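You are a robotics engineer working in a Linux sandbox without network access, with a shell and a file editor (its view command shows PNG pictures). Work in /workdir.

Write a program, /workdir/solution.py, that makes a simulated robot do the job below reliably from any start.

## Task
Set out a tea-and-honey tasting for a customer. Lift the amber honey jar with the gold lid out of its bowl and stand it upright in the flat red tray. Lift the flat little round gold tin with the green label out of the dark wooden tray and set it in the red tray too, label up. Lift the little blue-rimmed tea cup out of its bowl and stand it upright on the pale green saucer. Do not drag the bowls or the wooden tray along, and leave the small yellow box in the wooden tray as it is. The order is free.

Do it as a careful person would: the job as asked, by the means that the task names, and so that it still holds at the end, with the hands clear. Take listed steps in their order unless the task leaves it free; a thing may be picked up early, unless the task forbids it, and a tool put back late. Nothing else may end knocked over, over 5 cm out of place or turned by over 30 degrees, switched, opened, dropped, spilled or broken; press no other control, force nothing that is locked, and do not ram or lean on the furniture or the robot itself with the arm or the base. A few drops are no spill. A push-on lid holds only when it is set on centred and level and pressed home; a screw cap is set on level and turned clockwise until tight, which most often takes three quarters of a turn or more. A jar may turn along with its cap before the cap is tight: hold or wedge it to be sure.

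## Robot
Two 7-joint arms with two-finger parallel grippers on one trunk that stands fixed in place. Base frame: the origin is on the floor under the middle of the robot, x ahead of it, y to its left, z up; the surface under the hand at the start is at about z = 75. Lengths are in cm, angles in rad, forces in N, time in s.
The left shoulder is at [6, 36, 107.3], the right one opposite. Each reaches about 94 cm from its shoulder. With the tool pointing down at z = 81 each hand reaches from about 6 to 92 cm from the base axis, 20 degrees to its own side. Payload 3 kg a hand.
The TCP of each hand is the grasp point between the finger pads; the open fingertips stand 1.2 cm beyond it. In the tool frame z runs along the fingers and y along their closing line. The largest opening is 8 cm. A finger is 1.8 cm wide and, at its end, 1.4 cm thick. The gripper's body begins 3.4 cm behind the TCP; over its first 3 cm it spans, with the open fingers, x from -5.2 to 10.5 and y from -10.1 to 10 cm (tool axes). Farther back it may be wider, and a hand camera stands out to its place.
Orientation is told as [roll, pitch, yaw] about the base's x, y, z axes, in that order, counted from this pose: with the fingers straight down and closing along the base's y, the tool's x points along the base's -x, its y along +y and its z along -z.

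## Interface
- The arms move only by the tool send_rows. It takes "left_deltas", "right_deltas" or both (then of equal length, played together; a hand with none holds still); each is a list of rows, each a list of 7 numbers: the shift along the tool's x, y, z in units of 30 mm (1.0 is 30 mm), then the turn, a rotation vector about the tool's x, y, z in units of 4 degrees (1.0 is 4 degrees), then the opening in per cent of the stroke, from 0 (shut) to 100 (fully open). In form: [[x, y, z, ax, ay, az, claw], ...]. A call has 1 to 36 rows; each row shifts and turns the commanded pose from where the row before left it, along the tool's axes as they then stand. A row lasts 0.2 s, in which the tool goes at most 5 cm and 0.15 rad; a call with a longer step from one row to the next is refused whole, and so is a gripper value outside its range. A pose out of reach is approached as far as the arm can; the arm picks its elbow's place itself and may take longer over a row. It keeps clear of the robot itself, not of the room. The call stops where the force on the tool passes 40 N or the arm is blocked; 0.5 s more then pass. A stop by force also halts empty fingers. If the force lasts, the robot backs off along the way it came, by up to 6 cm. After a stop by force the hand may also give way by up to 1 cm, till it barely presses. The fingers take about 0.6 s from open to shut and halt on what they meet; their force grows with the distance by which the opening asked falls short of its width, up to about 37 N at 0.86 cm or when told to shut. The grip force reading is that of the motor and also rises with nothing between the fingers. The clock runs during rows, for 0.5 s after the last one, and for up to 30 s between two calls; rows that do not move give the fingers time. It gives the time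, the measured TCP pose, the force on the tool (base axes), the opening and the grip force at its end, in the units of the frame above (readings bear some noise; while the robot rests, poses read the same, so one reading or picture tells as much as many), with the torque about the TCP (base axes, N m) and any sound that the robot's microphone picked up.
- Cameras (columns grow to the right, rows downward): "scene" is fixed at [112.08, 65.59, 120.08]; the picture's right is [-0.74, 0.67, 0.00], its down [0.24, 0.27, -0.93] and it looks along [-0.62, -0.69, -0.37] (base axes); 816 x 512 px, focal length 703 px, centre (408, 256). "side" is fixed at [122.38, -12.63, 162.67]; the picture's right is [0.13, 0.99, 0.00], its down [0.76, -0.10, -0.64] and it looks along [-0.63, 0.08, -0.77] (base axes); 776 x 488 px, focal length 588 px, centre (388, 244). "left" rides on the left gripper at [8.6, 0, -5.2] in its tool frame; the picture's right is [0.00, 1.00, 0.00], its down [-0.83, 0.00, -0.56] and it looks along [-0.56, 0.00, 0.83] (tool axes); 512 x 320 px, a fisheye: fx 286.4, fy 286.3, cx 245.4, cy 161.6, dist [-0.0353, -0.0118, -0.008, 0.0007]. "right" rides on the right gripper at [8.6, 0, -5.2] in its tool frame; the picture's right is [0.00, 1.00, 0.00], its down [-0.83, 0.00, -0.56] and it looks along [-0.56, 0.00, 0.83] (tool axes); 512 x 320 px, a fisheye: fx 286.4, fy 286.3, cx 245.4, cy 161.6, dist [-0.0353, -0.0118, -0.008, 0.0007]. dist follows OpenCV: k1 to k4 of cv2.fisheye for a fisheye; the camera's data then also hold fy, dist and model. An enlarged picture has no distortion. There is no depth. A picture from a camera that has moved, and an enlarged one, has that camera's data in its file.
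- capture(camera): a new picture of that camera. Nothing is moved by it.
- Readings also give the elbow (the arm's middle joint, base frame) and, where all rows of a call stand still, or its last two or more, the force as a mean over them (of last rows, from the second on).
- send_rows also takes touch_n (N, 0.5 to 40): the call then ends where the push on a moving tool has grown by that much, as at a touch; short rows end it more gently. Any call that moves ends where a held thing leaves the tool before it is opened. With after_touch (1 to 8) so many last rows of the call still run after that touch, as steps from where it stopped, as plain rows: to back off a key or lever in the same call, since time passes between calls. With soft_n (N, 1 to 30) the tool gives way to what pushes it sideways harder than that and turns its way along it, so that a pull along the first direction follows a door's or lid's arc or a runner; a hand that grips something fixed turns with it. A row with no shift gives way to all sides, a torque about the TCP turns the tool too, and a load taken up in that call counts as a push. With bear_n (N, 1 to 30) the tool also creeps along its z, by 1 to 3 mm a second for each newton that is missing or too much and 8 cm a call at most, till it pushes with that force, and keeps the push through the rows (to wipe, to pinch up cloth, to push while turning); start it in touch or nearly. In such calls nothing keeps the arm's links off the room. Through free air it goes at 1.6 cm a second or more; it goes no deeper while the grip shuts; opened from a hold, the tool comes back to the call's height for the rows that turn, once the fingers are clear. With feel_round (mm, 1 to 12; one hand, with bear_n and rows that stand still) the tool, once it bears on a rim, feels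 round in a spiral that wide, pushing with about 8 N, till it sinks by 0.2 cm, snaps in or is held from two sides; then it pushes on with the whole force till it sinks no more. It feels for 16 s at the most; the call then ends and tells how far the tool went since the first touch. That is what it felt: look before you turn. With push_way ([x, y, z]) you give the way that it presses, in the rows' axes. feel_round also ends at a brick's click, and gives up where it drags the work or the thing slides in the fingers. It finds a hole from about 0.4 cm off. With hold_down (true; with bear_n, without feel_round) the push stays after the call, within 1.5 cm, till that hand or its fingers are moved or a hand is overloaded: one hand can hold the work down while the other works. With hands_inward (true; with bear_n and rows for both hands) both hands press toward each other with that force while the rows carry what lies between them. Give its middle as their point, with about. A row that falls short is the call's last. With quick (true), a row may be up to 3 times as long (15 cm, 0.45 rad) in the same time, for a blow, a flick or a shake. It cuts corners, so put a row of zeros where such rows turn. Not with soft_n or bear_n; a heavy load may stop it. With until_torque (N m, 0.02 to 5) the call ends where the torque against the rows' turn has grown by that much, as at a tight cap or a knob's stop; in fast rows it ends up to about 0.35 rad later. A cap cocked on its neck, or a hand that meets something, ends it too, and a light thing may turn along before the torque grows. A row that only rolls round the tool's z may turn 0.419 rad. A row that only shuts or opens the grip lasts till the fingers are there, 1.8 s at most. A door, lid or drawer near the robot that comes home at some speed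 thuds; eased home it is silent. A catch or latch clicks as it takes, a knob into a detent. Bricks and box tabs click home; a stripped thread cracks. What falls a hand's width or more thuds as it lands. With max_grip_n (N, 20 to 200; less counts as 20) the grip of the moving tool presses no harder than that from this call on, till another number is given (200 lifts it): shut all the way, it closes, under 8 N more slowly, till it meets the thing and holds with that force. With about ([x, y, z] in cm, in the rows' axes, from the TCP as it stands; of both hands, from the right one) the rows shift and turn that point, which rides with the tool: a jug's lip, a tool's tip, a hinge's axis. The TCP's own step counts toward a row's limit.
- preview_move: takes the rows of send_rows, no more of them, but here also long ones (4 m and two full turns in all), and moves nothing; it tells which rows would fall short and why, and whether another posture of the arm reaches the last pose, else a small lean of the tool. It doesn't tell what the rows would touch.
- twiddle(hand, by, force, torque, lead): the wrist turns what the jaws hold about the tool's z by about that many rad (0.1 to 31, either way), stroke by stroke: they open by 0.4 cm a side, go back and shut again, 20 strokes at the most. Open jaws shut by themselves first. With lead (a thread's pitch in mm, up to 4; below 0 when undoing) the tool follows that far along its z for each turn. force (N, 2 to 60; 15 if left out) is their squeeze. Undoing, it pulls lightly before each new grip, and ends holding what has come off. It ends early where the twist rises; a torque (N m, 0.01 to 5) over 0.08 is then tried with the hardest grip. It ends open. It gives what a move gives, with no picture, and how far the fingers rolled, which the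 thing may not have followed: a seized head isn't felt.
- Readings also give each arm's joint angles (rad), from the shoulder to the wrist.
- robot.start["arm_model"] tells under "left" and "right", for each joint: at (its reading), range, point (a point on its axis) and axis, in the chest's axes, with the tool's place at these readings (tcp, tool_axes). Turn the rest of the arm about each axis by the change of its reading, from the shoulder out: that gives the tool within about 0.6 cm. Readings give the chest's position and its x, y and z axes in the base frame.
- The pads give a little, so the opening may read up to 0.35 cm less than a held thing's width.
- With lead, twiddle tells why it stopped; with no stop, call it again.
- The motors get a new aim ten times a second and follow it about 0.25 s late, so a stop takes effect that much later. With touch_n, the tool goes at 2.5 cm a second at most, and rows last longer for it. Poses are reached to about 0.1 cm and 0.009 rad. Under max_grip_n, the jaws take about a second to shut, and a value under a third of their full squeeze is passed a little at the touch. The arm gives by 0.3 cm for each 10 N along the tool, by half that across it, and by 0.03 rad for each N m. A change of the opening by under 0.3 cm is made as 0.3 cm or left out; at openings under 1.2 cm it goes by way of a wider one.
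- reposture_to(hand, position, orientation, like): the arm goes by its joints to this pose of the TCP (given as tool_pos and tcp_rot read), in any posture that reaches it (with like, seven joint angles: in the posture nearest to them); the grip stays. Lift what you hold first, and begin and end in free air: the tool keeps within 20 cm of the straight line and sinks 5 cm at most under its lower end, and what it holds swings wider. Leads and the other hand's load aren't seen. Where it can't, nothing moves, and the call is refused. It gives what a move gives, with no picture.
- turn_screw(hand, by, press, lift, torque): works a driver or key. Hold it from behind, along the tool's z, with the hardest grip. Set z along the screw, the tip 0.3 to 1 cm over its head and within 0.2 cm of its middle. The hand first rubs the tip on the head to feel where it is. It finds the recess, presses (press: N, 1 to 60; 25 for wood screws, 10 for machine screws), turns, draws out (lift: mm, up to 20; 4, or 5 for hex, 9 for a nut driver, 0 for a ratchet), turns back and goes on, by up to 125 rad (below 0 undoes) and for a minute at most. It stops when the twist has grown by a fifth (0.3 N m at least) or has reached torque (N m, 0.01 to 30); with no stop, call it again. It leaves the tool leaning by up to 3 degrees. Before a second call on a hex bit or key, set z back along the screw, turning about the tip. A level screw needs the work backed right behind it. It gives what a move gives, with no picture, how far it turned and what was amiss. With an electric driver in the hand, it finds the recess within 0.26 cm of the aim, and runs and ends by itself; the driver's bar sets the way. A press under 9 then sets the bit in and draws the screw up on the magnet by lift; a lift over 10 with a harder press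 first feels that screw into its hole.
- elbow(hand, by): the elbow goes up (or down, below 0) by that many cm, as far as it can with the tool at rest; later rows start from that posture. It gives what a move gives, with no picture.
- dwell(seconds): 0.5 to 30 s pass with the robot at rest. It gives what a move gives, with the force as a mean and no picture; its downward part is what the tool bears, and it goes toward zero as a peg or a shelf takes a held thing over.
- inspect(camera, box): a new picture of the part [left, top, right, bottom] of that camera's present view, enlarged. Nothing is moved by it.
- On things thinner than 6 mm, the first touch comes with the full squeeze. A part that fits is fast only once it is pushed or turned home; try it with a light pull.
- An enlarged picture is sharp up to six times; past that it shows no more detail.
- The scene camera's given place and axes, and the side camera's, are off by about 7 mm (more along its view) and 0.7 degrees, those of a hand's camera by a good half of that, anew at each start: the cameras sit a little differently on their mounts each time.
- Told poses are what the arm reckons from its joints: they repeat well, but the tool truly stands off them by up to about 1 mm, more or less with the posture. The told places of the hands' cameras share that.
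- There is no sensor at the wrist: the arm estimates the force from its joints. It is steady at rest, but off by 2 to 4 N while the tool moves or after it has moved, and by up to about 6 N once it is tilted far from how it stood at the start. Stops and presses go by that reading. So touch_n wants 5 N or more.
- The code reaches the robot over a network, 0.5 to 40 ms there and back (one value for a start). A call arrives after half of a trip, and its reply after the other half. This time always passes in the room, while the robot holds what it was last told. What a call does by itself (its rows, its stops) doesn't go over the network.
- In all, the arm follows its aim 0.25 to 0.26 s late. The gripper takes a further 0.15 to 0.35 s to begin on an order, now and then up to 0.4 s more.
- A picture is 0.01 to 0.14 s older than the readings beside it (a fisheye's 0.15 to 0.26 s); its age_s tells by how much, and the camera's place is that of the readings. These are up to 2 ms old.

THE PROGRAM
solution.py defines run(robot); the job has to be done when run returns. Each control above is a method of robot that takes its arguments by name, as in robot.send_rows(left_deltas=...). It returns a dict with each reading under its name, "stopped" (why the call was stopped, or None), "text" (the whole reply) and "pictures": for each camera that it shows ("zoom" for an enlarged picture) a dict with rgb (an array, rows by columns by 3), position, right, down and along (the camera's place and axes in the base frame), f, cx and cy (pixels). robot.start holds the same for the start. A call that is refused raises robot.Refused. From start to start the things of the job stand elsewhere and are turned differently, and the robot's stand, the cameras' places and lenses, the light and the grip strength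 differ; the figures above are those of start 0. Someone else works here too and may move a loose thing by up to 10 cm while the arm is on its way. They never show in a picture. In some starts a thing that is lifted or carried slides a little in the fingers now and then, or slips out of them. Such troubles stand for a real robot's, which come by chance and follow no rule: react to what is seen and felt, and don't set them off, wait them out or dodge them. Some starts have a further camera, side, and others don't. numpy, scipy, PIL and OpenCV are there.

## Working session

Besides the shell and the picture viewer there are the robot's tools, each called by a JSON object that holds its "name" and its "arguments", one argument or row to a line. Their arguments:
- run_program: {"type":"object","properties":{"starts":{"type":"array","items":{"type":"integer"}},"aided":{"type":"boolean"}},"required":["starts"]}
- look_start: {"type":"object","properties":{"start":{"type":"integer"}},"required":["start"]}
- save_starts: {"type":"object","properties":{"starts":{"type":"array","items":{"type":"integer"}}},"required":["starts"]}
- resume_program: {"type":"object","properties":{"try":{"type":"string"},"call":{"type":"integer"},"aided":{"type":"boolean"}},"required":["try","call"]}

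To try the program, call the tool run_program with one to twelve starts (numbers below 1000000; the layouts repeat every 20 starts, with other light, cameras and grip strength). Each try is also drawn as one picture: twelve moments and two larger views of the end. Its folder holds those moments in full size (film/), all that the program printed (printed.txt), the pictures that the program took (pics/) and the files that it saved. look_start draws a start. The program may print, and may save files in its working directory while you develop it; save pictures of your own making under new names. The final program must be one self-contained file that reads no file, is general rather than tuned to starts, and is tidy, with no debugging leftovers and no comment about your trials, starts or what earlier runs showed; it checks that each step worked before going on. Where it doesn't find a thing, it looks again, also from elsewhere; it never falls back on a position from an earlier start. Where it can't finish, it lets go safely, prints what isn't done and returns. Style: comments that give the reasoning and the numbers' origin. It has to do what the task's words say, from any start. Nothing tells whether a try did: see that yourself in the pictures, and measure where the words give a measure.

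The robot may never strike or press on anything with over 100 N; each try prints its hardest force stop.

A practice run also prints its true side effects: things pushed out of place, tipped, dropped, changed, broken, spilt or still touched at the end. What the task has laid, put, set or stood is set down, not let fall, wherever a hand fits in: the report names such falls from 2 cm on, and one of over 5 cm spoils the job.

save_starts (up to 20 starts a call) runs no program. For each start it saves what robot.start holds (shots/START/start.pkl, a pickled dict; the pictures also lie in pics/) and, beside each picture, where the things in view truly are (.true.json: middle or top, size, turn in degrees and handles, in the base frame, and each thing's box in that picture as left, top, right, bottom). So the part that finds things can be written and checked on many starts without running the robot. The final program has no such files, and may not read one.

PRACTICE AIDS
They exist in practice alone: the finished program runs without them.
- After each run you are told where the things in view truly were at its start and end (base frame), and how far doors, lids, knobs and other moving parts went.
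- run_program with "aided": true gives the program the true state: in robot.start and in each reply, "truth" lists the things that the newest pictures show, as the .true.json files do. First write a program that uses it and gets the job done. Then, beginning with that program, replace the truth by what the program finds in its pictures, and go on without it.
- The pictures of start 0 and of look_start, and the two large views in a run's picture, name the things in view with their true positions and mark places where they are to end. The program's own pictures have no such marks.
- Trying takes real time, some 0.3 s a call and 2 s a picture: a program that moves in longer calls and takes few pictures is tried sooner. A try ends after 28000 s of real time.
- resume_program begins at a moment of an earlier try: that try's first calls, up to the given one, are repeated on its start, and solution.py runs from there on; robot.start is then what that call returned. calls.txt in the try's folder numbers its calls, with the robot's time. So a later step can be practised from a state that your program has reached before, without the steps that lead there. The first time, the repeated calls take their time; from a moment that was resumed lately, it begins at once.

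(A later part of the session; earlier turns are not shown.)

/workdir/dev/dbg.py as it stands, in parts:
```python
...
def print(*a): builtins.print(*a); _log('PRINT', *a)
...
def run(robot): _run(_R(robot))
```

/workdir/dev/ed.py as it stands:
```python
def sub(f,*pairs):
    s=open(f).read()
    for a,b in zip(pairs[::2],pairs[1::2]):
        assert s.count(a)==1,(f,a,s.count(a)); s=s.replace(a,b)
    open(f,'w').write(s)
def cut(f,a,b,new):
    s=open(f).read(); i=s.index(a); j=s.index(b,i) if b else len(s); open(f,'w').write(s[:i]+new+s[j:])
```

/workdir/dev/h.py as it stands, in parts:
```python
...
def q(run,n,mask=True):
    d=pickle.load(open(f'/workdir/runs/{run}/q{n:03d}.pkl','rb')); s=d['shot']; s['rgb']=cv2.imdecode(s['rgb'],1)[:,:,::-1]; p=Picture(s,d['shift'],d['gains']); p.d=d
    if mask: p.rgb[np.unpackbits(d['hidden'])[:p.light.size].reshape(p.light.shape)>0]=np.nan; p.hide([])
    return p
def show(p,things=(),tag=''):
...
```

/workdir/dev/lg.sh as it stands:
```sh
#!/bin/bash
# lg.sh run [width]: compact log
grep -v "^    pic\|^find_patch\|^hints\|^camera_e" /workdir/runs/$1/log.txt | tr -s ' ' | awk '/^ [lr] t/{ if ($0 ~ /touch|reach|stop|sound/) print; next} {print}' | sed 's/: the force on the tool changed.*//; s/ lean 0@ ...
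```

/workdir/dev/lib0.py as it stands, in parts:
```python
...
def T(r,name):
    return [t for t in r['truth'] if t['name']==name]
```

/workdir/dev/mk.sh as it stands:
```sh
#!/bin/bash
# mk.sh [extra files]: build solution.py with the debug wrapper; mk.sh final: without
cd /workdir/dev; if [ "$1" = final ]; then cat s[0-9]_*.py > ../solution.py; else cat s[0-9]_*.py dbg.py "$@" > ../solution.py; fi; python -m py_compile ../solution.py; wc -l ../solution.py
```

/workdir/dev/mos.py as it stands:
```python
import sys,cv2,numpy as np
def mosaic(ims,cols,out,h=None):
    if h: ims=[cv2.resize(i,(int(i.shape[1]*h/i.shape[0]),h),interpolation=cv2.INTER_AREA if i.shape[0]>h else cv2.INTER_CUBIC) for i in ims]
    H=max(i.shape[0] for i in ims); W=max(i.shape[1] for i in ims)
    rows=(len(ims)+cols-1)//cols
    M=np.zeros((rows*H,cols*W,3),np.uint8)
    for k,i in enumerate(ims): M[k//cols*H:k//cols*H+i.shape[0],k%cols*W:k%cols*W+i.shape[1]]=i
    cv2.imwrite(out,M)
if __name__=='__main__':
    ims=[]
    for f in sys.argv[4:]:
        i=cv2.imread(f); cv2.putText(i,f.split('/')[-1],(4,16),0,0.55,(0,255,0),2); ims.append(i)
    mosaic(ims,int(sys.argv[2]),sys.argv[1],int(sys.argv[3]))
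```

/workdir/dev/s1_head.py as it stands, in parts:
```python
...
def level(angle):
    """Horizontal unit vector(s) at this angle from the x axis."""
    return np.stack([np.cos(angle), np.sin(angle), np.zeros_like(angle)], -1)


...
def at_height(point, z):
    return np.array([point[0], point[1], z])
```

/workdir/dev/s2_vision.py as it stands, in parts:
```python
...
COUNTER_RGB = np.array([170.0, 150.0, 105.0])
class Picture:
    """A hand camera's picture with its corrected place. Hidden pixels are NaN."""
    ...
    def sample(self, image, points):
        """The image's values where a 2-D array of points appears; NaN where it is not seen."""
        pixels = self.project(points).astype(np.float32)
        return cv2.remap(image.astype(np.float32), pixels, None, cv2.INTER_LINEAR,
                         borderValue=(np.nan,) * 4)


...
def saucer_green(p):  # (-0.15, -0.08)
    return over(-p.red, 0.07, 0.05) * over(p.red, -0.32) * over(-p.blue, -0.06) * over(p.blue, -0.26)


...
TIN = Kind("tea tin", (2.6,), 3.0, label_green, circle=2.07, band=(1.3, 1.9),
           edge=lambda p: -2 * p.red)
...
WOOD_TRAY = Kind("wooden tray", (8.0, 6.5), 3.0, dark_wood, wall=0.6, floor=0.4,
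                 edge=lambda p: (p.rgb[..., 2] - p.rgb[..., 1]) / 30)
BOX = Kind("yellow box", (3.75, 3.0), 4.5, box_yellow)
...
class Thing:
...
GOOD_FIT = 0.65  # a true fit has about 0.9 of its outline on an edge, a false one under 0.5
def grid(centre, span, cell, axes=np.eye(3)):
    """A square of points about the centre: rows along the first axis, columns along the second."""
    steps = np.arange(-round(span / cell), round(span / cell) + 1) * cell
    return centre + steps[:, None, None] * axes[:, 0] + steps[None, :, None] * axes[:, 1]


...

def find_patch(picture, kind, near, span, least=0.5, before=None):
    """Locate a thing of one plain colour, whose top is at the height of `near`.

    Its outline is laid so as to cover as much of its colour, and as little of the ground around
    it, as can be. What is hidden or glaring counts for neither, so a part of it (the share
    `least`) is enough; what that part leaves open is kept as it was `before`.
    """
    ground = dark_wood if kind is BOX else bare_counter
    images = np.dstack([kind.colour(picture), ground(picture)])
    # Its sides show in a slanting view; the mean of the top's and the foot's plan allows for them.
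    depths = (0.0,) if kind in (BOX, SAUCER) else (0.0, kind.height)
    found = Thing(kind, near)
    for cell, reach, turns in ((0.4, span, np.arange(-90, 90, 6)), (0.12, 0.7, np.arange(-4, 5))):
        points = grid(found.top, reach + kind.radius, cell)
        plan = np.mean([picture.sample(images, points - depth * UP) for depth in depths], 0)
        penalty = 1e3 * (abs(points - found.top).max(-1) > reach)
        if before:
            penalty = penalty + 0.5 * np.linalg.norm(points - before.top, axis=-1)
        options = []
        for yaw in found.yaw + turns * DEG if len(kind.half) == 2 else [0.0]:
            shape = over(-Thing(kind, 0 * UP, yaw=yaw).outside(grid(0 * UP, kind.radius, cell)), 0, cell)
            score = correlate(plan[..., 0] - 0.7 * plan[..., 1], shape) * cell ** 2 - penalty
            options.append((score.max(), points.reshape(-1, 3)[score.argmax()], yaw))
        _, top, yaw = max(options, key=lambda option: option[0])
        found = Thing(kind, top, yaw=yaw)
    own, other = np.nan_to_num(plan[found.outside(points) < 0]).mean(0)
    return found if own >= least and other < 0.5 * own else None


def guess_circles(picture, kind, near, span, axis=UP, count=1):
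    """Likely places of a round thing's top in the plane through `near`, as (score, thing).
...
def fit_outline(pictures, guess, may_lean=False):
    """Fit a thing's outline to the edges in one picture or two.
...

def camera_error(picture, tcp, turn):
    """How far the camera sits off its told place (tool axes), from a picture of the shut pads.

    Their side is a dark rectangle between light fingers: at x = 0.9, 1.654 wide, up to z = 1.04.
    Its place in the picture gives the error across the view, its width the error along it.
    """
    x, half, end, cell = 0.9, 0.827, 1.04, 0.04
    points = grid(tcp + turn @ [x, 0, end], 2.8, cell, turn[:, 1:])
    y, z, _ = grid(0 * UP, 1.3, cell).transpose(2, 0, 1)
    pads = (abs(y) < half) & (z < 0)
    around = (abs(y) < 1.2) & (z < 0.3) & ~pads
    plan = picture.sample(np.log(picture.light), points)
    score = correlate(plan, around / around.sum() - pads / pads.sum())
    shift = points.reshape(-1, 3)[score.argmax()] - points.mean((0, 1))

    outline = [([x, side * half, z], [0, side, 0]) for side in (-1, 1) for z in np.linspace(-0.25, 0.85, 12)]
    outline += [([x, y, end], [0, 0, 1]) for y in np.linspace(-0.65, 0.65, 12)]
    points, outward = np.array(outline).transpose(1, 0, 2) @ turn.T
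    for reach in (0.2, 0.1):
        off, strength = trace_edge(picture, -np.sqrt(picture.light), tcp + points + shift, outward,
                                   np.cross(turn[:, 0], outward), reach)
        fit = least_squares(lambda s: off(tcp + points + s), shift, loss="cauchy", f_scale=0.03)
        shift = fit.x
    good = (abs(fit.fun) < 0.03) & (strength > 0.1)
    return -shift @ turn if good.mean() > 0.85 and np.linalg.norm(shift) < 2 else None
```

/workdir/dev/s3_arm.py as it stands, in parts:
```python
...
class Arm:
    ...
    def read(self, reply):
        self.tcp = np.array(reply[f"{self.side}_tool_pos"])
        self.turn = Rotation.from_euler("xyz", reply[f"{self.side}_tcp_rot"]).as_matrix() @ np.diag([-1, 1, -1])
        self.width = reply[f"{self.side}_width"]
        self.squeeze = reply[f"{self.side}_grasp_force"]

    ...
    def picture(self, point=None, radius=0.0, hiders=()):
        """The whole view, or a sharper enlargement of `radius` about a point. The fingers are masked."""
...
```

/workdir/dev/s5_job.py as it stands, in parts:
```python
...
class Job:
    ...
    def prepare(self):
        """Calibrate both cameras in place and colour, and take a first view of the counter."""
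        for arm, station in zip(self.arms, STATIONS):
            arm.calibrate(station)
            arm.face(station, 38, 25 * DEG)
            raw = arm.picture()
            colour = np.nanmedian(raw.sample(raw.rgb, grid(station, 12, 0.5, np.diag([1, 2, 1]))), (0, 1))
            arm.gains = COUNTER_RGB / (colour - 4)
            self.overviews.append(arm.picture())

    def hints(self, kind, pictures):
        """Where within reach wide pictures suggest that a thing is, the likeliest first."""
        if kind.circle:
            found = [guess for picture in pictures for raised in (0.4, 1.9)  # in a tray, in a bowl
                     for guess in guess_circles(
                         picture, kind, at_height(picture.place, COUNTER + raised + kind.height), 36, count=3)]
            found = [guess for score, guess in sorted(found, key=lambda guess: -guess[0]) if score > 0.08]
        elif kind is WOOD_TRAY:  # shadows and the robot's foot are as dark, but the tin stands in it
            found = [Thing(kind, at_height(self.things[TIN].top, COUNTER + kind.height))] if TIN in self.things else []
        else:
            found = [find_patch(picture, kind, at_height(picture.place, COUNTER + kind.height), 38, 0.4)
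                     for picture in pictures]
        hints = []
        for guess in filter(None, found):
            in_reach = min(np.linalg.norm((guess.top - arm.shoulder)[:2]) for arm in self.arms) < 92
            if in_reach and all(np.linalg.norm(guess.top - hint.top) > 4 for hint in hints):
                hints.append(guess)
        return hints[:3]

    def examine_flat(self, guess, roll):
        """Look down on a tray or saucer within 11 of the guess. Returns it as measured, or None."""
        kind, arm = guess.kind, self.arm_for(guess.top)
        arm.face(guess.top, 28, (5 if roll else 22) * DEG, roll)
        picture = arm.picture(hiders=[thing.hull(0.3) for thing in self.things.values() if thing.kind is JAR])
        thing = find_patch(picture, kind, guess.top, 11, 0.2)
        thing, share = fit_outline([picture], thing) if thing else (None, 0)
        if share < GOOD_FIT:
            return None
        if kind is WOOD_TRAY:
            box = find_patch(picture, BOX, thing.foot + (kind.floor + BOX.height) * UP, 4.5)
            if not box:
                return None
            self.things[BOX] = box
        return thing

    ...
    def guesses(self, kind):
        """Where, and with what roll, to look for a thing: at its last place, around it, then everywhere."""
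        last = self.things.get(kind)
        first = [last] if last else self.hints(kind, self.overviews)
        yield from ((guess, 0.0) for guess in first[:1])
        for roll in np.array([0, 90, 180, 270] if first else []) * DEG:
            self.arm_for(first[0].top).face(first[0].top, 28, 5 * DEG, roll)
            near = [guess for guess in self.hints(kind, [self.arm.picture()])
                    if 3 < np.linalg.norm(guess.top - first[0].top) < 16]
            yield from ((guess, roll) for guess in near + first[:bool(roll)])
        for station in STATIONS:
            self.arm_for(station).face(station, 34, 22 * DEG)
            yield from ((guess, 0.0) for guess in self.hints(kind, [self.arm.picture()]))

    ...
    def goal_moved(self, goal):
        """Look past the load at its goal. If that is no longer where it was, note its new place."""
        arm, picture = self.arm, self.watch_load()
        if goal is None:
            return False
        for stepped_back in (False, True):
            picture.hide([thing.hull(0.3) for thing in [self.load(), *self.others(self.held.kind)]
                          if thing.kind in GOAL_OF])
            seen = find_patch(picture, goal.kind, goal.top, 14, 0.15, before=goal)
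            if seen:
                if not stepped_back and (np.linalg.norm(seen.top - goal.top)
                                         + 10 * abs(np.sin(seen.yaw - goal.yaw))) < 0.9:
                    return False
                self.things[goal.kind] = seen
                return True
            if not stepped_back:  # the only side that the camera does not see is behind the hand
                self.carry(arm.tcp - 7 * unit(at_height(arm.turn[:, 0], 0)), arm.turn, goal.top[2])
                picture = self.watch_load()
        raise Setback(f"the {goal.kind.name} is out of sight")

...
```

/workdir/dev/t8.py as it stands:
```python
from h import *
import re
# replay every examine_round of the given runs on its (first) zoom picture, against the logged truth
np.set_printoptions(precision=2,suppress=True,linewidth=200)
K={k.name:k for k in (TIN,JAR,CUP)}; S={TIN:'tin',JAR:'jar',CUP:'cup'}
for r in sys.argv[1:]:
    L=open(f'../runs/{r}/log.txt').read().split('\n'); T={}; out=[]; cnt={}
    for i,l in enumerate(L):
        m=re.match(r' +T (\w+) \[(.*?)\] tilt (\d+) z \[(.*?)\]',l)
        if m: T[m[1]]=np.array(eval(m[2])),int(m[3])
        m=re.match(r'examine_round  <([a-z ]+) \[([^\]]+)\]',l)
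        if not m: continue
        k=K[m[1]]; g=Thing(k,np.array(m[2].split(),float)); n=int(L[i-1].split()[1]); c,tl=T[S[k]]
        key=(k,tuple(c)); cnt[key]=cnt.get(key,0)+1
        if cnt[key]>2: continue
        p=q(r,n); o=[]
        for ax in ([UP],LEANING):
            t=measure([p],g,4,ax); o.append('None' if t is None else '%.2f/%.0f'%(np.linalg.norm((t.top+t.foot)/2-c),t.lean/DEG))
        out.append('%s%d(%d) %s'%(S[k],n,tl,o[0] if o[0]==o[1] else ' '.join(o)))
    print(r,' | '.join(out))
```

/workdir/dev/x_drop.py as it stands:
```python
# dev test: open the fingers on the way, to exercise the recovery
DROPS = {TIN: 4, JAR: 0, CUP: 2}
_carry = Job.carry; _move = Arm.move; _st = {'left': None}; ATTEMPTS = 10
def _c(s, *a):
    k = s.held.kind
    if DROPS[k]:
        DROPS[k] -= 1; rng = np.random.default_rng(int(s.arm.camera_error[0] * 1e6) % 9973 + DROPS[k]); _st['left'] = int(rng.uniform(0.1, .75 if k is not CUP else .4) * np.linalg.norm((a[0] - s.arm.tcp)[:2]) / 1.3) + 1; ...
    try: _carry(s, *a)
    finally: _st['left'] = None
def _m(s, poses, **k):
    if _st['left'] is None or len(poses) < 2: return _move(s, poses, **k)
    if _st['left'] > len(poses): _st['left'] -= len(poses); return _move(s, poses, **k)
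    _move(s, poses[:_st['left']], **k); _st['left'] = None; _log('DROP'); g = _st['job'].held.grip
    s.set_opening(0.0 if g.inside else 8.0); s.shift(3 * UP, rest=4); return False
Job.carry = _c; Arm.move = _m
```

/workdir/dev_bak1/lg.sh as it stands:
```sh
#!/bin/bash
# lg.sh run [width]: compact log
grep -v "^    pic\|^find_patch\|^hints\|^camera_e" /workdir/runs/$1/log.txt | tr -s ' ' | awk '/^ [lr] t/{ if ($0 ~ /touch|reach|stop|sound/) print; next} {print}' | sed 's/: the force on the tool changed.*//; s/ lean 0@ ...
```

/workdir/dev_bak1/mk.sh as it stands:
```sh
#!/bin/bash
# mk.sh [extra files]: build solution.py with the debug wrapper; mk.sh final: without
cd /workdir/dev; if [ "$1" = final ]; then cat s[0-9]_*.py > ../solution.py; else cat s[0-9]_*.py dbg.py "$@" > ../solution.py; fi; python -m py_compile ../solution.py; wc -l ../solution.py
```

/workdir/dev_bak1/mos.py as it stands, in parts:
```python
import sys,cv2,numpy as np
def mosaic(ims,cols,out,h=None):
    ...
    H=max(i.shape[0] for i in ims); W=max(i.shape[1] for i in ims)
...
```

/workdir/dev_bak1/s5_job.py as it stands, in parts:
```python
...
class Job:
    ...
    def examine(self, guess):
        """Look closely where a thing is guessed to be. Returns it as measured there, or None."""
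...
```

```bash
cd /workdir; cat >> dev/lg2.sh <<'E'
#!/bin/bash
bash /workdir/dev/lg.sh $1 ${2:-150} | uniq -c | sed 's/^ *1 //' | tail -n +10 | grep -v "^share\|^let_go\|examine.*red tray\|examine.*wooden tray"
E
chmod +x dev/lg2.sh; dev/lg2.sh 015_start21 260 | grep -A8 "settle tea cup" | head -12; dev/lg2.sh 015_start23 | grep -v "^sag" | head -30;  dev/lg2.sh 015_start4 | grep -A32 -m1 "settle honey"
```

```text
settle tea cup
      4 examine -> None
examine -> <saucer [72.65 38.78 76.2 ]>
examine -> <tea cup [ 71.05 -20.68 79.96]> (1.1s)
      2 plan -> None
PRINT Leaving the tea cup for now, as no grip fits the tea cup.
settle tea tin
examine -> <tea tin [73.98 -3.14 78.42]> (1.1s)
settle honey jar
--
settle tea cup
examine -> <saucer [72.94 39.54 76.2 ]>
examine -> <tea cup [ 76.08 -20.42 80.03]> (1.2s)
examine -> <honey jar [79.21 39.26 86.54]> (1.3s)
settle tea tin
examine -> <tea tin [75.06 22.32 78.44]> (1.2s)
plan -> [left G(25 d1.18 o7.0) [75.06 22.32 77.22] R(h-1 t25)]
approach -> [<tea tin [75.08 22.32 78.4 ]> [75.08 22.32 77.22]]
 l t 52.9 n 9 [75.08, 22.29, 77.28] F [-1.3, 1.4, 1.9] w 7.01 g 0.1 q6 0.07 touch 
carry [79.15 -3.11 77.22] R(h-28 t25)
 T tin [75.0, 22.3, 80.8] tilt 0 z [79.3, 82.3] yaw -90.0
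 T tin [73.4, 13.3, 80.7] tilt 0 z [79.1, 82.2] yaw -101.0
 T tin [75.0, 3.5, 78.9] tilt 1 z [77.4, 80.4] yaw -111.0
 T tin [79.1, -3.0, 78.9] tilt 1 z [77.4, 80.5] yaw -117.0
lower <red tray [79.15 -0.11 76.2 ]>
 l t 67.6 n 20 [79.13, -3.07, 77.29] F [-0.7, 0.9, 2.2] w 5.11 g 28.9 q6 0.42 touch STOP 19 (left hand)
 T tin [79.0, -3.0, 76.9] tilt 0 z [75.4, 78.4] yaw -117.0
release 
examine -> <tea tin [79.06 -3.11 78.43]> (1.2s)
settle honey jar
examine -> <honey jar [79.2 39.28 86.53]> (1.3s)
plan -> [left G(10 d2.54 o8.0) [79.2 39.28 83.99] R(h3 t10)]
approach -> [<honey jar [79.15 39.33 86.53]> [79.15 39.33 83.99]]
 l t 96.2 n 12 [79.22, 39.36, 83.99] F [-0.6, 0.5, 1.5] w 7.99 g 0.2 q6 0.62 touch 
carry [79.16 5.13 82.36] R(h-23 t10)
 T jar [79.1, 39.3, 87.2] tilt 0 z [82.5, 92.0] yaw -90.0
 T jar [73.5, 30.4, 87.3] tilt 0 z [82.6, 92.1] yaw -97.0
 T jar [73.5, 21.5, 84.3] tilt 0 z [79.5, 89.1] yaw -105.0
 T jar [74.2, 12.6, 84.3] tilt 0 z [79.6, 89.1] yaw -111.0
 T jar [79.1, 5.1, 82.6] tilt 1 z [77.8, 87.3] yaw -116.0
lower <red tray [79.17 -0.12 76.2 ]>
 l t 113.0 n 24 [79.28, 5.04, 82.58] F [-0.4, 2.3, 0.3] w 7.03 g 29.1 q6 0.81 touch STOP 19 (left hand)
settle honey jar
examine -> <honey jar [74.06 29.47 86.34]> (1.4s)
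plan -> [left G(10 d2.54 o8.0) [74.06 29.47 83.8 ] R(h-5 t10)]
approach -> [<honey jar [74.11 29.39 86.34]> [74.11 29.39 83.8 ]]
 l t 91.7 n 12 [74.14, 29.47, 83.78] F [-0.5, -0.6, 2.2] w 7.97 g 0.1 q6 0.50 touch 
carry [74.22 -4.62 82.36] R(h-31 t10)
 l t 95.2 n 4 [74.08, 29.48, 89.71] F [0.9, -0.1, 0.9] w 2.06 g 0.1 q6 0.60 STOP 4 (left hand): the held thing left the tool; the commanded pose is no
 T jar [74.0, 29.5, 81.6] tilt 5 z [76.5, 86.7] yaw -86.0
PRINT Looking again, as the honey jar is not in the fingers.
examine -> <honey jar [73.83 29.95 86.25] lean 5@113> (2.6s)
plan -> [left G(10 d2.54 o8.0) [73.91 29.76 83.72] R(h-4 t13)]
approach -> [<honey jar [73.98 29.91 86.25] lean 5@113> [74.06 29.72 83.72]]
 l t 126.8 n 13 [74.07, 29.71, 83.71] F [0.1, 1.6, 2.4] w 7.99 g 0.1 q6 0.44 touch 
carry [74.17 -4.67 82.36] R(h-31 t10)
 l t 130.7 n 5 [74.06, 29.7, 89.98] F [1.2, 1.0, -1.1] w 5.45 g 0.0 q6 0.55 STOP 5 (left hand): the held thing left the tool; the commanded pose is no
 T jar [73.5, 29.0, 81.6] tilt 12 z [76.1, 87.0] yaw -91.0
 T bowlL [73.9, 29.0, 77.9] tilt 0 z [75.0, 80.9] yaw -91.0
PRINT Looking again, as the honey jar is not in the fingers.
examine -> <honey jar [72.5 28.96 86.07] lean 13@-176> (3.1s)
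plan -> [left G(10 d2.54 o8.0) [73.05 29. 83.59] R(h-7 t22)]
approach -> [<honey jar [72.66 28.91 86.07] lean 13@-176> [73.21 28.95 83.59]]
 l t 163.3 n 14 [73.22, 28.84, 83.58] F [1.8, 1.7, 0.5] w 7.99 g 0.1 q6 0.17 touch 
carry [74.21 -4.6 82.36] R(h-31 t10)
 T jar [73.4, 28.9, 88.1] tilt 12 z [82.6, 93.6] yaw -91.0
sag pic34 -> -0.25
 T jar [67.5, 19.8, 87.5] tilt 0 z [82.7, 92.3] yaw -100.0
sag pic35 -> -0.20
 T jar [67.8, 11.2, 84.7] tilt 0 z [79.9, 89.5] yaw -107.0
sag pic36 -> -0.25
 T jar [68.9, 2.5, 84.6] tilt 0 z [79.8, 89.4] yaw -113.0
sag pic37 -> -0.25
 T jar [74.1, -4.5, 82.8] tilt 0 z [78.0, 87.5] yaw -117.0
sag pic38 -> -0.20
```

```bash
cd /workdir && for s in 21 1; do grep -A40 -m1 "settle  tea cup" runs/015_start$s/log.txt | grep -v "^    [lr] t" | sed 's/ lean 0@0 yaw 0//g' | tr -s ' ' | cut -c1-170 | head -14; done; cd dev; python - <<'E'
from h import *
ims=[]
for s in (21,1):
    for n in (3,6):
        p=q(f'015_start{s}',n); print(p.d['gains']); ims+=[show(p,tag=n),cv2.cvtColor((np.nan_to_num(saucer_green(p))*255).astype(np.uint8),cv2.COLOR_GRAY2BGR)]
mosaic(ims,4,'v1.png',250)
E
```

```text
settle tea cup
find_patch pic3 saucer -> <saucer [ 82.6 -17.19 76.2 ]> (0.0s)
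find_patch pic6 saucer -> <saucer [ 70.71 -54.48 76.2 ]> (0.0s)
hints saucer -> [<saucer [ 82.6 -17.19 76.2 ]> <saucer [ 70.71 -54.48 76.2 ]>] (0.0s)
 pic 32 
find_patch pic32 saucer -> None (0.0s)
examine_flat <saucer [ 82.6 -17.19 76.2 ]> -> None (0.1s)
 pic 33 
find_patch pic33 saucer -> <saucer [ 70.69 -53.51 76.2 ]> (0.0s)
hints saucer -> [<saucer [ 70.69 -53.51 76.2 ]>] (0.0s)
 pic 34 
find_patch pic34 saucer -> None (0.0s)
hints saucer -> [] (0.0s)
 pic 35 
settle tea cup
find_patch pic3 saucer -> <saucer [ 82.67 -17.16 76.2 ]> (0.0s)
find_patch pic6 saucer -> <saucer [ 70.72 -54.29 76.2 ]> (0.0s)
hints saucer -> [<saucer [ 82.67 -17.16 76.2 ]> <saucer [ 70.72 -54.29 76.2 ]>] (0.0s)
 pic 32 
find_patch pic32 saucer -> None (0.0s)
examine_flat <saucer [ 82.67 -17.16 76.2 ]> -> None (0.1s)
 pic 33 
find_patch pic33 saucer -> <saucer [ 70.76 -53.29 76.2 ]> (0.0s)
hints saucer -> [<saucer [ 70.76 -53.29 76.2 ]>] (0.0s)
 pic 34 
find_patch pic34 saucer -> None (0.0s)
hints saucer -> [] (0.0s)
 pic 35 
[1.06332992 1.23143465 1.40235795]
[1.07980885 1.08810527 1.19583718]
[1.06720176 1.20780132 1.31380394]
[0.96720338 0.95695587 0.98538218]
```

View /workdir/dev/v1.png

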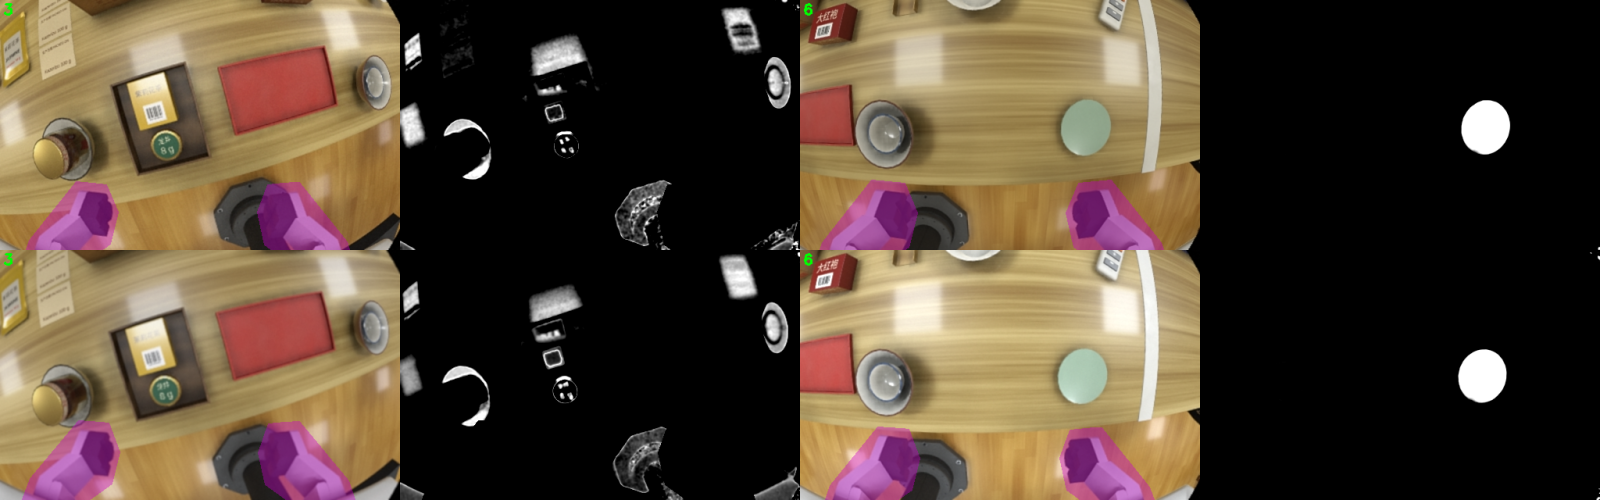

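```bash
cd /workdir/dev && python - <<'E'
from ed import *
sub('s2_vision.py','''def camera_error(''','''def white_balance(picture, near):
    """The gains that give the commonest colour about a point, which is the counter's, its set value."""
    points = grid(near, 12, 0.5, np.diag([1, 2, 1]))
    colours = picture.sample(picture.rgb, points).reshape(-1, 3)
    colours = colours[np.isfinite(colours).all(1)]
    tints = np.log(colours[:, ::2] / colours[:, 1:2])
    alike = np.linalg.norm(tints[::7, None] - tints, axis=-1) < 0.05
    return COUNTER_RGB / (np.median(colours[alike[alike.sum(1).argmax()]], 0) - 4)


def camera_error(''')
E
cat > t9.py <<'E'
from h import *
import re
np.set_printoptions(precision=2,suppress=True,linewidth=200)
for r in sorted(glob.glob('../runs/01[0345]_*')):
    r=r.split('/')[-1]; txt=open(f'../runs/{r}/log.txt').read(); T={}
    for m in re.finditer(r' +T (\w+) \[(.*?)\]',txt): T.setdefault(m[1],np.array(eval(m[2])))
    ns=[int(x) for x in re.findall(r'pic (\d+) \n',txt)][:4]; o=[]
    for n,st,b in ((ns[0],STATIONS[0],'bowlL'),(ns[2],STATIONS[1],'bowlR')):
        p=q(r,n); g=white_balance(p,st+[10,0,0]); g0=q(r,n+1).d['gains']
        for gg in (g0,g):
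            P=Picture(p.shot,p.d['shift'],gg); ring=at_height(T[b],80.3)+4.7*level(np.arange(0,6.28,.1))[None]; v=P.sample(np.dstack([P.red,P.blue]),ring)[0]; v=v[v[:,1]>np.nanmedian(v[:,1])]; o.append(np.median(v,0))
        if b=='bowlR': o.append(np.nanmedian(P.sample(np.dstack([P.red,P.blue]),grid(at_height(T['saucer'],76.2),3,.3)),(0,1)))
        o.append(round(g.mean()/g0.mean(),2))
    print(r,*o)
E
python t9.py
```

```text
010_start0 [-0.07  0.02] [ 0. -0.] 0.92 [0.01 0.  ] [-0.    0.01] [-0.15 -0.08] 0.99
013_start12 [-0.07  0.02] [ 0.   -0.02] 0.9 [-0.01  0.02] [-0.01  0.01] [-0.14 -0.07] 0.97
013_start8 [-0.04  0.01] [ 0.01 -0.03] 0.91 [-0. -0.] [-0.   -0.02] [-0.14 -0.1 ] 0.96
014_start18 [-0.12  0.06] [-0.01 -0.  ] 0.91 [-0.03  0.04] [-0.01  0.03] [-0.14 -0.04] 0.97
014_start3 [-0.17  0.01] [0. 0.] 0.87 [-0.01  0.01] [-0.    0.01] [-0.15 -0.06] 0.98
014_start4 [-0.04  0.02] [ 0.01 -0.02] 0.92 [-0.03  0.01] [-0. -0.] [-0.14 -0.08] 0.94
015_start1 [-0.11  0.02] [ 0.01 -0.03] 0.89 [ 0.01 -0.  ] [-0.    0.01] [-0.15 -0.07] 1.0
015_start21 [-0.11  0.02] [ 0.01 -0.05] 0.85 [0.01 0.01] [-0.01  0.03] [-0.15 -0.05] 1.0
015_start23 [-0.13  0.08] [ 0.   -0.01] 0.91 [-0.01  0.01] [-0.    0.01] [-0.14 -0.06] 0.98
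015_start24 [-0.03  0.04] [-0.01  0.  ] 0.93 [-0.03  0.03] [-0.01  0.03] [-0.15 -0.05] 0.96
015_start25 [-0.07  0.01] [-0.   -0.02] 0.92 [-0.    0.02] [-0.01  0.04] [-0.15 -0.05] 0.97
015_start32 [-0.07  0.02] [-0.   -0.03] 0.89 [-0. -0.] [-0.01  0.  ] [-0.14 -0.07] 0.98
015_start4 [-0.04  0.01] [ 0.   -0.02] 0.92 [-0.02  0.01] [-0. -0.] [-0.14 -0.08] 0.94
015_start5 [-0.05  0.01] [-0.   -0.03] 0.92 [ 0.01 -0.02] [-0.   -0.01] [-0.14 -0.1 ] 0.98
```

```bash
cd /workdir/dev && python - <<'E'
from ed import *
sub('s2_vision.py','''def find_patch(picture, kind, near, span, least=0.5, before=None):
    """Locate a thing of one plain colour, whose top is at the height of `near`.

    Its outline is laid so as to cover as much of its colour, and as little of the ground around
    it, as can be. What is hidden or glaring counts for neither, so a part of it (the share
    `least`) is enough; what that part leaves open is kept as it was `before`.
    """''','''def find_patch(picture, kind, near, span, before=None):
    """Locate a thing of one plain colour, whose top is at the height of `near`.

    Its outline is laid so as to cover as much of its colour, and as little of the ground around
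    it, as can be. What is hidden or glaring counts for neither, and what that leaves open is kept
    as it was `before`. Returns the share of the thing that shows its colour, and the thing.
    """''','''    return found if own >= least and other < 0.5 * own else None''','''    return own if other < 0.5 * own else 0.0, found''')
f='s5_job.py'
sub(f,'''            raw = arm.picture()
            colour = np.nanmedian(raw.sample(raw.rgb, grid(station, 12, 0.5, np.diag([1, 2, 1]))), (0, 1))
            arm.gains = COUNTER_RGB / (colour - 4)
''','''            arm.gains = white_balance(arm.picture(), station + [10, 0, 0])  # well in from the counter's edge
''','''        thing = find_patch(picture, kind, guess.top, 11, 0.2)
        thing, share = fit_outline([picture], thing) if thing else (None, 0)
        if share < GOOD_FIT:
            return None
''','''        coloured, thing = find_patch(picture, kind, guess.top, 11)
        thing, edged = fit_outline([picture], thing)
        if coloured < 0.2 or edged < GOOD_FIT:
            return None
''','''            box = find_patch(picture, BOX, thing.foot + (kind.floor + BOX.height) * UP, 4.5)
            if not box:
''','''            coloured, box = find_patch(picture, BOX, thing.foot + (kind.floor + BOX.height) * UP, 4.5)
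            if coloured < 0.4:
''','''            seen = find_patch(picture, goal.kind, goal.top, 14, 0.15, before=goal)
            if seen:
''','''            coloured, seen = find_patch(picture, goal.kind, goal.top, 14, before=goal)
            if coloured > 0.15:
''','''        yield from ((guess, 0.0) for guess in first[:1])''','''        yield from ((guess, 0.0) for guess in first)''')
cut(f,'        if kind.circle:\n            found = [guess','    def examine_flat','''        if kind.circle:
            least, found = 0.08, [
                guess for picture in pictures for raised in (0.4, 1.9)  # in a tray, in a bowl
                for guess in guess_circles(picture, kind, at_height(picture.place, COUNTER + raised + kind.height),
                                           36, count=3)]
        elif kind is WOOD_TRAY:  # shadows and the robot's foot are as dark, but the tin stands in it
            return [Thing(kind, at_height(self.things[TIN].top, COUNTER + kind.height))] if TIN in self.things else []
        else:
            least, found = 0.4, [find_patch(picture, kind, at_height(picture.place, COUNTER + kind.height), 38)
                                 for picture in pictures]
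        hints = []
        for score, guess in sorted(found, key=lambda guess: -guess[0]):
            in_reach = min(np.linalg.norm((guess.top - arm.shoulder)[:2]) for arm in self.arms) < 92
            if score > least and in_reach and all(np.linalg.norm(guess.top - hint.top) > 4 for hint in hints):
                hints.append(guess)
        return hints[:3]

''')
E
./mk.sh; grep -h "^share" ../runs/015_*/log.txt | sort | uniq -c | awk '{printf "%s:%s ", $3, $1}'; echo; grep -h -A2 "^share" ../runs/015_*/log.txt | grep -B2 "examine_flat" | awk '/^share/{s=$2} /^examine_flat/{k=$2; if(s<0.8) print k, s}' | sort | uniq -c
```

```text
1223 ../solution.py
0.12:1 0.82:1 0.83:13 0.85:6 0.87:2 0.88:2 0.89:1 0.91:1 0.92:2 0.93:8 0.95:6 0.97:4 0.98:7 1.00:43 
      1 <saucer 0.12
```

```bash
cd /workdir/dev
sed -i 's/DROPS = {TIN: 4, JAR: 0, CUP: 2}/DROPS = {TIN: 5, JAR: 0, CUP: 2}/' x_drop.py; ./mk.sh x_drop.py; cd /tmp && python -c "import runpy; runpy.run_path('/workdir/solution.py')"
```

```text
1238 ../solution.py
```

{"name": "run_program", "arguments": {
  "starts": [21,26,27,28],
  "aided": true
}}

```text
start 21: the program ran to its end; ended at 600 s after 424 calls; force stops 0; side effects: none; picture: runs/016_start21/film.png
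truly, at the start (base frame, cm): honey jar middle [74.0, 39.4, 81.6], turned -90.0 degrees; void card tray bed top [74.0, 0.0, 75.4], turned -90.0 degrees; sample tea tin middle [70.0, 22.3, 76.9], turned -90.0 degrees; tea cup middle [71.0, -20.6, 77.8], turned -90.0 degrees; saucer middle [70.6, -54.7, 75.6], turned -80.0 degrees; tea sample box middle [77.3, 22.3, 77.6], turned -90.0 degrees; tea bowl middle [71.0, -20.6, 77.9], turned -90.0 degrees; tin tray middle [74.0, 22.3, 76.5], turned -90.0 degrees; tea bowl middle [74.0, 39.4, 77.9], turned -90.0 degrees; open gift box front flap middle [96.2, 17.0, 91.2], turned to 100.0 degrees (shut 0.0, open 170.0); void card tray middle [74.0, 0.0, 75.6], turned -90.0 degrees; weighing bowl middle [95.0, -36.0, 77.6], turned -90.0 degrees; tea box sleeve middle [92.0, 40.0, 75.1], turned -92.0 degrees
truly, at the end (base frame, cm): honey jar middle [74.0, 5.2, 80.1], turned -117.0 degrees; void card tray bed top [74.0, 0.0, 75.4], turned -90.0 degrees; sample tea tin middle [74.1, -3.0, 76.9], turned -100.0 degrees; tea cup middle [70.6, -54.6, 78.3], turned -129.0 degrees; saucer middle [70.6, -54.7, 75.6], turned -80.0 degrees; tea sample box middle [77.3, 22.3, 77.6], turned -90.0 degrees; tea bowl middle [74.0, 39.4, 77.9], turned -90.0 degrees; tea bowl middle [70.9, -20.5, 77.9], turned -94.0 degrees; tin tray middle [74.0, 22.3, 76.5], turned -90.0 degrees; tea box sleeve middle [92.0, 40.0, 75.1], turned -92.0 degrees; open gift box front flap middle [96.2, 17.0, 91.2], turned to 100.0 degrees (shut 0.0, open 170.0)
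truly, parts that move: open gift box front flap turns from 0 (shut) to 170 (open) degrees: 100 at the start, 100 to 100 on the way, 100 at the end; open gift box rear flap turns from 0 (shut) to 170 (open) degrees: 100 at the start, 100 to 100 on the way, 100 at the end; air conditioner remote minus key slides from 0 (shut) to 2 (open) mm: -0 at the start, -0 to -0 on the way, -0 at the end; air conditioner remote plus key slides from 0 (shut) to 2 (open) mm: -0 at the start, -0 to -0 on the way, -0 at the end; air conditioner remote power key slides from 0 (shut) to 2 (open) mm: -0 at the start, -0 to -0 on the way, -0 at the end; tea scale tare key slides from 0 (shut) to 2 (open) mm: -0 at the start, -0 to -0 on the way, -0 at the end
Looking again, as the tea tin is not in the fingers.
Looking again, as the tea tin is not in the fingers.
Looking again, as the tea tin is not in the fingers.
Looking again, as the tea tin is not in the fingers.
Looking again, as the tea tin is not in the fingers.
Looking again, as the tea cup is not in the fingers.
Looking again, as the tea cup is no longer where it was.
Looking again, as the hand met something on its way down to the tea cup.
Looking again, as the hand met something on its way down to the tea cup.
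Looking again, as the tea cup is not in the fingers.

start 26: the program ran to its end; ended at 602 s after 424 calls; force stops 0; side effects: cup blue tipped; cup blue was dropped, not set down; tea cup was let fall 4 cm into its place; picture: runs/016_start26/film.png
truly, at the start (base frame, cm): honey jar middle [74.0, 39.3, 81.6], turned -90.0 degrees; void card tray bed top [74.0, 0.0, 75.4], turned -90.0 degrees; sample tea tin middle [70.0, 22.3, 76.9], turned -90.0 degrees; tea cup middle [71.0, -20.7, 77.8], turned -90.0 degrees; saucer middle [66.9, -42.8, 75.6], turned 170.0 degrees; tea sample box middle [77.3, 22.3, 77.6], turned -90.0 degrees; tin tray middle [74.0, 22.3, 76.5], turned -90.0 degrees; tea bowl middle [71.0, -20.7, 77.9], turned -90.0 degrees; tea bowl middle [74.0, 39.3, 77.9], turned -90.0 degrees; open gift box front flap middle [96.2, 17.0, 91.2], turned to 100.0 degrees (shut 0.0, open 170.0); void card tray middle [74.0, 0.0, 75.6], turned -90.0 degrees
truly, at the end (base frame, cm): honey jar middle [74.2, 5.5, 80.1], turned -117.0 degrees; void card tray bed top [74.0, 0.0, 75.4], turned -90.0 degrees; sample tea tin middle [73.9, -3.0, 76.9], turned -110.0 degrees; tea cup middle [70.5, -21.1, 78.1], turned -113.0 degrees; saucer middle [66.9, -42.8, 75.6], turned 170.0 degrees; tea sample box middle [77.3, 22.3, 77.6], turned -90.0 degrees; tea bowl middle [74.0, 39.3, 77.9], turned -90.0 degrees; tea bowl middle [71.1, -20.7, 77.9], turned -90.0 degrees; tin tray middle [74.0, 22.3, 76.5], turned -90.0 degrees; tea box sleeve middle [92.0, 40.0, 75.1], turned -92.0 degrees; open gift box front flap middle [96.2, 17.0, 91.2], turned to 100.0 degrees (shut 0.0, open 170.0)
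truly, parts that move: open gift box front flap turns from 0 (shut) to 170 (open) degrees: 100 at the start, 100 to 100 on the way, 100 at the end; open gift box rear flap turns from 0 (shut) to 170 (open) degrees: 100 at the start, 100 to 100 on the way, 100 at the end; air conditioner remote minus key slides from 0 (shut) to 2 (open) mm: -0 at the start, -0 to -0 on the way, -0 at the end; air conditioner remote plus key slides from 0 (shut) to 2 (open) mm: -0 at the start, -0 to -0 on the way, -0 at the end; air conditioner remote power key slides from 0 (shut) to 2 (open) mm: -0 at the start, -0 to -0 on the way, -0 at the end; tea scale tare key slides from 0 (shut) to 2 (open) mm: -0 at the start, -0 to -0 on the way, -0 at the end
Looking again, as the tea tin is not in the fingers.
Looking again, as the tea tin is not in the fingers.
Looking again, as the tea tin is not in the fingers.
Looking again, as the tea tin is not in the fingers.
Looking again, as the tea tin is not in the fingers.
Looking again, as the tea cup is not in the fingers.
Leaving the tea cup for now, as no grip fits the tea cup.
Leaving the tea cup for now, as the tea cup was not found.
Leaving the tea cup for now, as the tea cup was not found.
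Not done: the tea cup does not stand on the saucer.

start 27: the program ran to its end; ended at 336 s after 225 calls; force stops 0; side effects: farm puck tipped; picture: runs/016_start27/film.png
truly, at the start (base frame, cm): honey jar middle [79.0, 39.3, 81.6], turned -90.0 degrees; void card tray bed top [79.0, 0.0, 75.4], turned -90.0 degrees; sample tea tin middle [75.0, 22.3, 76.9], turned -90.0 degrees; tea cup middle [76.0, -20.7, 77.8], turned -90.0 degrees; saucer middle [82.4, -57.4, 75.6], turned 129.0 degrees; tea sample box middle [82.3, 22.3, 77.6], turned -90.0 degrees; tea bowl middle [76.0, -20.7, 77.9], turned -90.0 degrees; tin tray middle [79.0, 22.3, 76.5], turned -90.0 degrees; void card tray middle [79.0, 0.0, 75.6], turned -90.0 degrees; tea bowl middle [79.0, 39.3, 77.9], turned -90.0 degrees; weighing bowl middle [100.0, -36.0, 77.6], turned -90.0 degrees
truly, at the end (base frame, cm): honey jar middle [79.2, 5.3, 80.1], turned -115.0 degrees; void card tray bed top [79.0, 0.0, 75.4], turned -90.0 degrees; sample tea tin middle [74.9, 18.3, 78.2], turned -74.0 degrees; tea cup middle [82.6, -57.1, 78.3], turned -95.0 degrees; saucer middle [82.4, -57.4, 75.6], turned 129.0 degrees; tea sample box middle [82.3, 22.3, 77.6], turned -90.0 degrees; tea bowl middle [79.0, 39.3, 77.9], turned -90.0 degrees; tea bowl middle [75.6, -20.5, 77.9], turned -101.0 degrees; tin tray middle [79.0, 22.3, 76.5], turned -90.0 degrees
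truly, parts that move: open gift box front flap turns from 0 (shut) to 170 (open) degrees: 100 at the start, 100 to 100 on the way, 100 at the end; air conditioner remote minus key slides from 0 (shut) to 2 (open) mm: -0 at the start, -0 to -0 on the way, -0 at the end; open gift box rear flap turns from 0 (shut) to 170 (open) degrees: 100 at the start, 100 to 100 on the way, 100 at the end; air conditioner remote plus key slides from 0 (shut) to 2 (open) mm: -0 at the start, -0 to -0 on the way, -0 at the end; air conditioner remote power key slides from 0 (shut) to 2 (open) mm: -0 at the start, -0 to -0 on the way, -0 at the end; tea scale tare key slides from 0 (shut) to 2 (open) mm: -0 at the start, -0 to -0 on the way, -0 at the end
Looking again, as the tea tin is not in the fingers.
Leaving the tea tin for now, as no grip fits the tea tin.
Looking again, as the tea cup is not in the fingers.
Looking again, as the tea cup is not in the fingers.
Leaving the tea tin for now, as no grip fits the tea tin.
Leaving the tea tin for now, as no grip fits the tea tin.
Not done: the tea tin does not stand on the red tray.

start 28: the program ran to its end; ended at 608 s after 459 calls; force stops 0; side effects: none; picture: runs/016_start28/film.png
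truly, at the start (base frame, cm): honey jar middle [74.0, 29.3, 81.6], turned -90.0 degrees; void card tray bed top [74.0, -10.0, 75.4], turned -90.0 degrees; sample tea tin middle [70.0, 12.3, 76.9], turned -90.0 degrees; tea cup middle [71.0, -30.7, 77.8], turned -90.0 degrees; saucer middle [73.5, -52.7, 75.6], turned 99.0 degrees; tea sample box middle [77.3, 12.3, 77.6], turned -90.0 degrees; tea bowl middle [71.0, -30.7, 77.9], turned -90.0 degrees; void card tray middle [74.0, -10.0, 75.6], turned -90.0 degrees
truly, at the end (base frame, cm): honey jar middle [74.1, -4.7, 80.1], turned -115.0 degrees; void card tray bed top [74.0, -10.0, 75.4], turned -90.0 degrees; sample tea tin middle [74.0, -13.7, 76.9], turned -101.0 degrees; tea cup middle [73.5, -52.7, 78.3], turned -118.0 degrees; saucer middle [73.5, -52.7, 75.6], turned 99.0 degrees; tea sample box middle [77.3, 12.3, 77.6], turned -90.0 degrees; tea bowl middle [70.9, -30.5, 77.9], turned -93.0 degrees; tea bowl middle [74.0, 29.4, 77.9], turned -90.0 degrees; tin tray middle [74.0, 12.3, 76.5], turned -90.0 degrees; void card tray middle [74.0, -10.0, 75.6], turned -90.0 degrees; tea box sleeve middle [92.0, 30.0, 75.1], turned -92.0 degrees
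truly, parts that move: open gift box front flap turns from 0 (shut) to 170 (open) degrees: 100 at the start, 100 to 100 on the way, 100 at the end; open gift box rear flap turns from 0 (shut) to 170 (open) degrees: 100 at the start, 100 to 100 on the way, 100 at the end; tea scale tare key slides from 0 (shut) to 2 (open) mm: -0 at the start, -0 to -0 on the way, -0 at the end; air conditioner remote minus key slides from 0 (shut) to 2 (open) mm: -0 at the start, -0 to -0 on the way, -0 at the end; air conditioner remote plus key slides from 0 (shut) to 2 (open) mm: -0 at the start, -0 to -0 on the way, -0 at the end; air conditioner remote power key slides from 0 (shut) to 2 (open) mm: -0 at the start, -0 to -0 on the way, -0 at the end
Looking again, as the tea tin is not in the fingers.
Looking again, as the tea tin is not in the fingers.
Looking again, as the tea tin is not in the fingers.
Looking again, as the tea tin is no longer where it was.
Looking again, as the tea tin is not in the fingers.
Looking again, as the tea tin is not in the fingers.
Leaving the tea tin for now, as the wooden tray was not found.
Looking again, as the tea cup is not in the fingers.
Looking again, as the tea cup is not in the fingers.
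```

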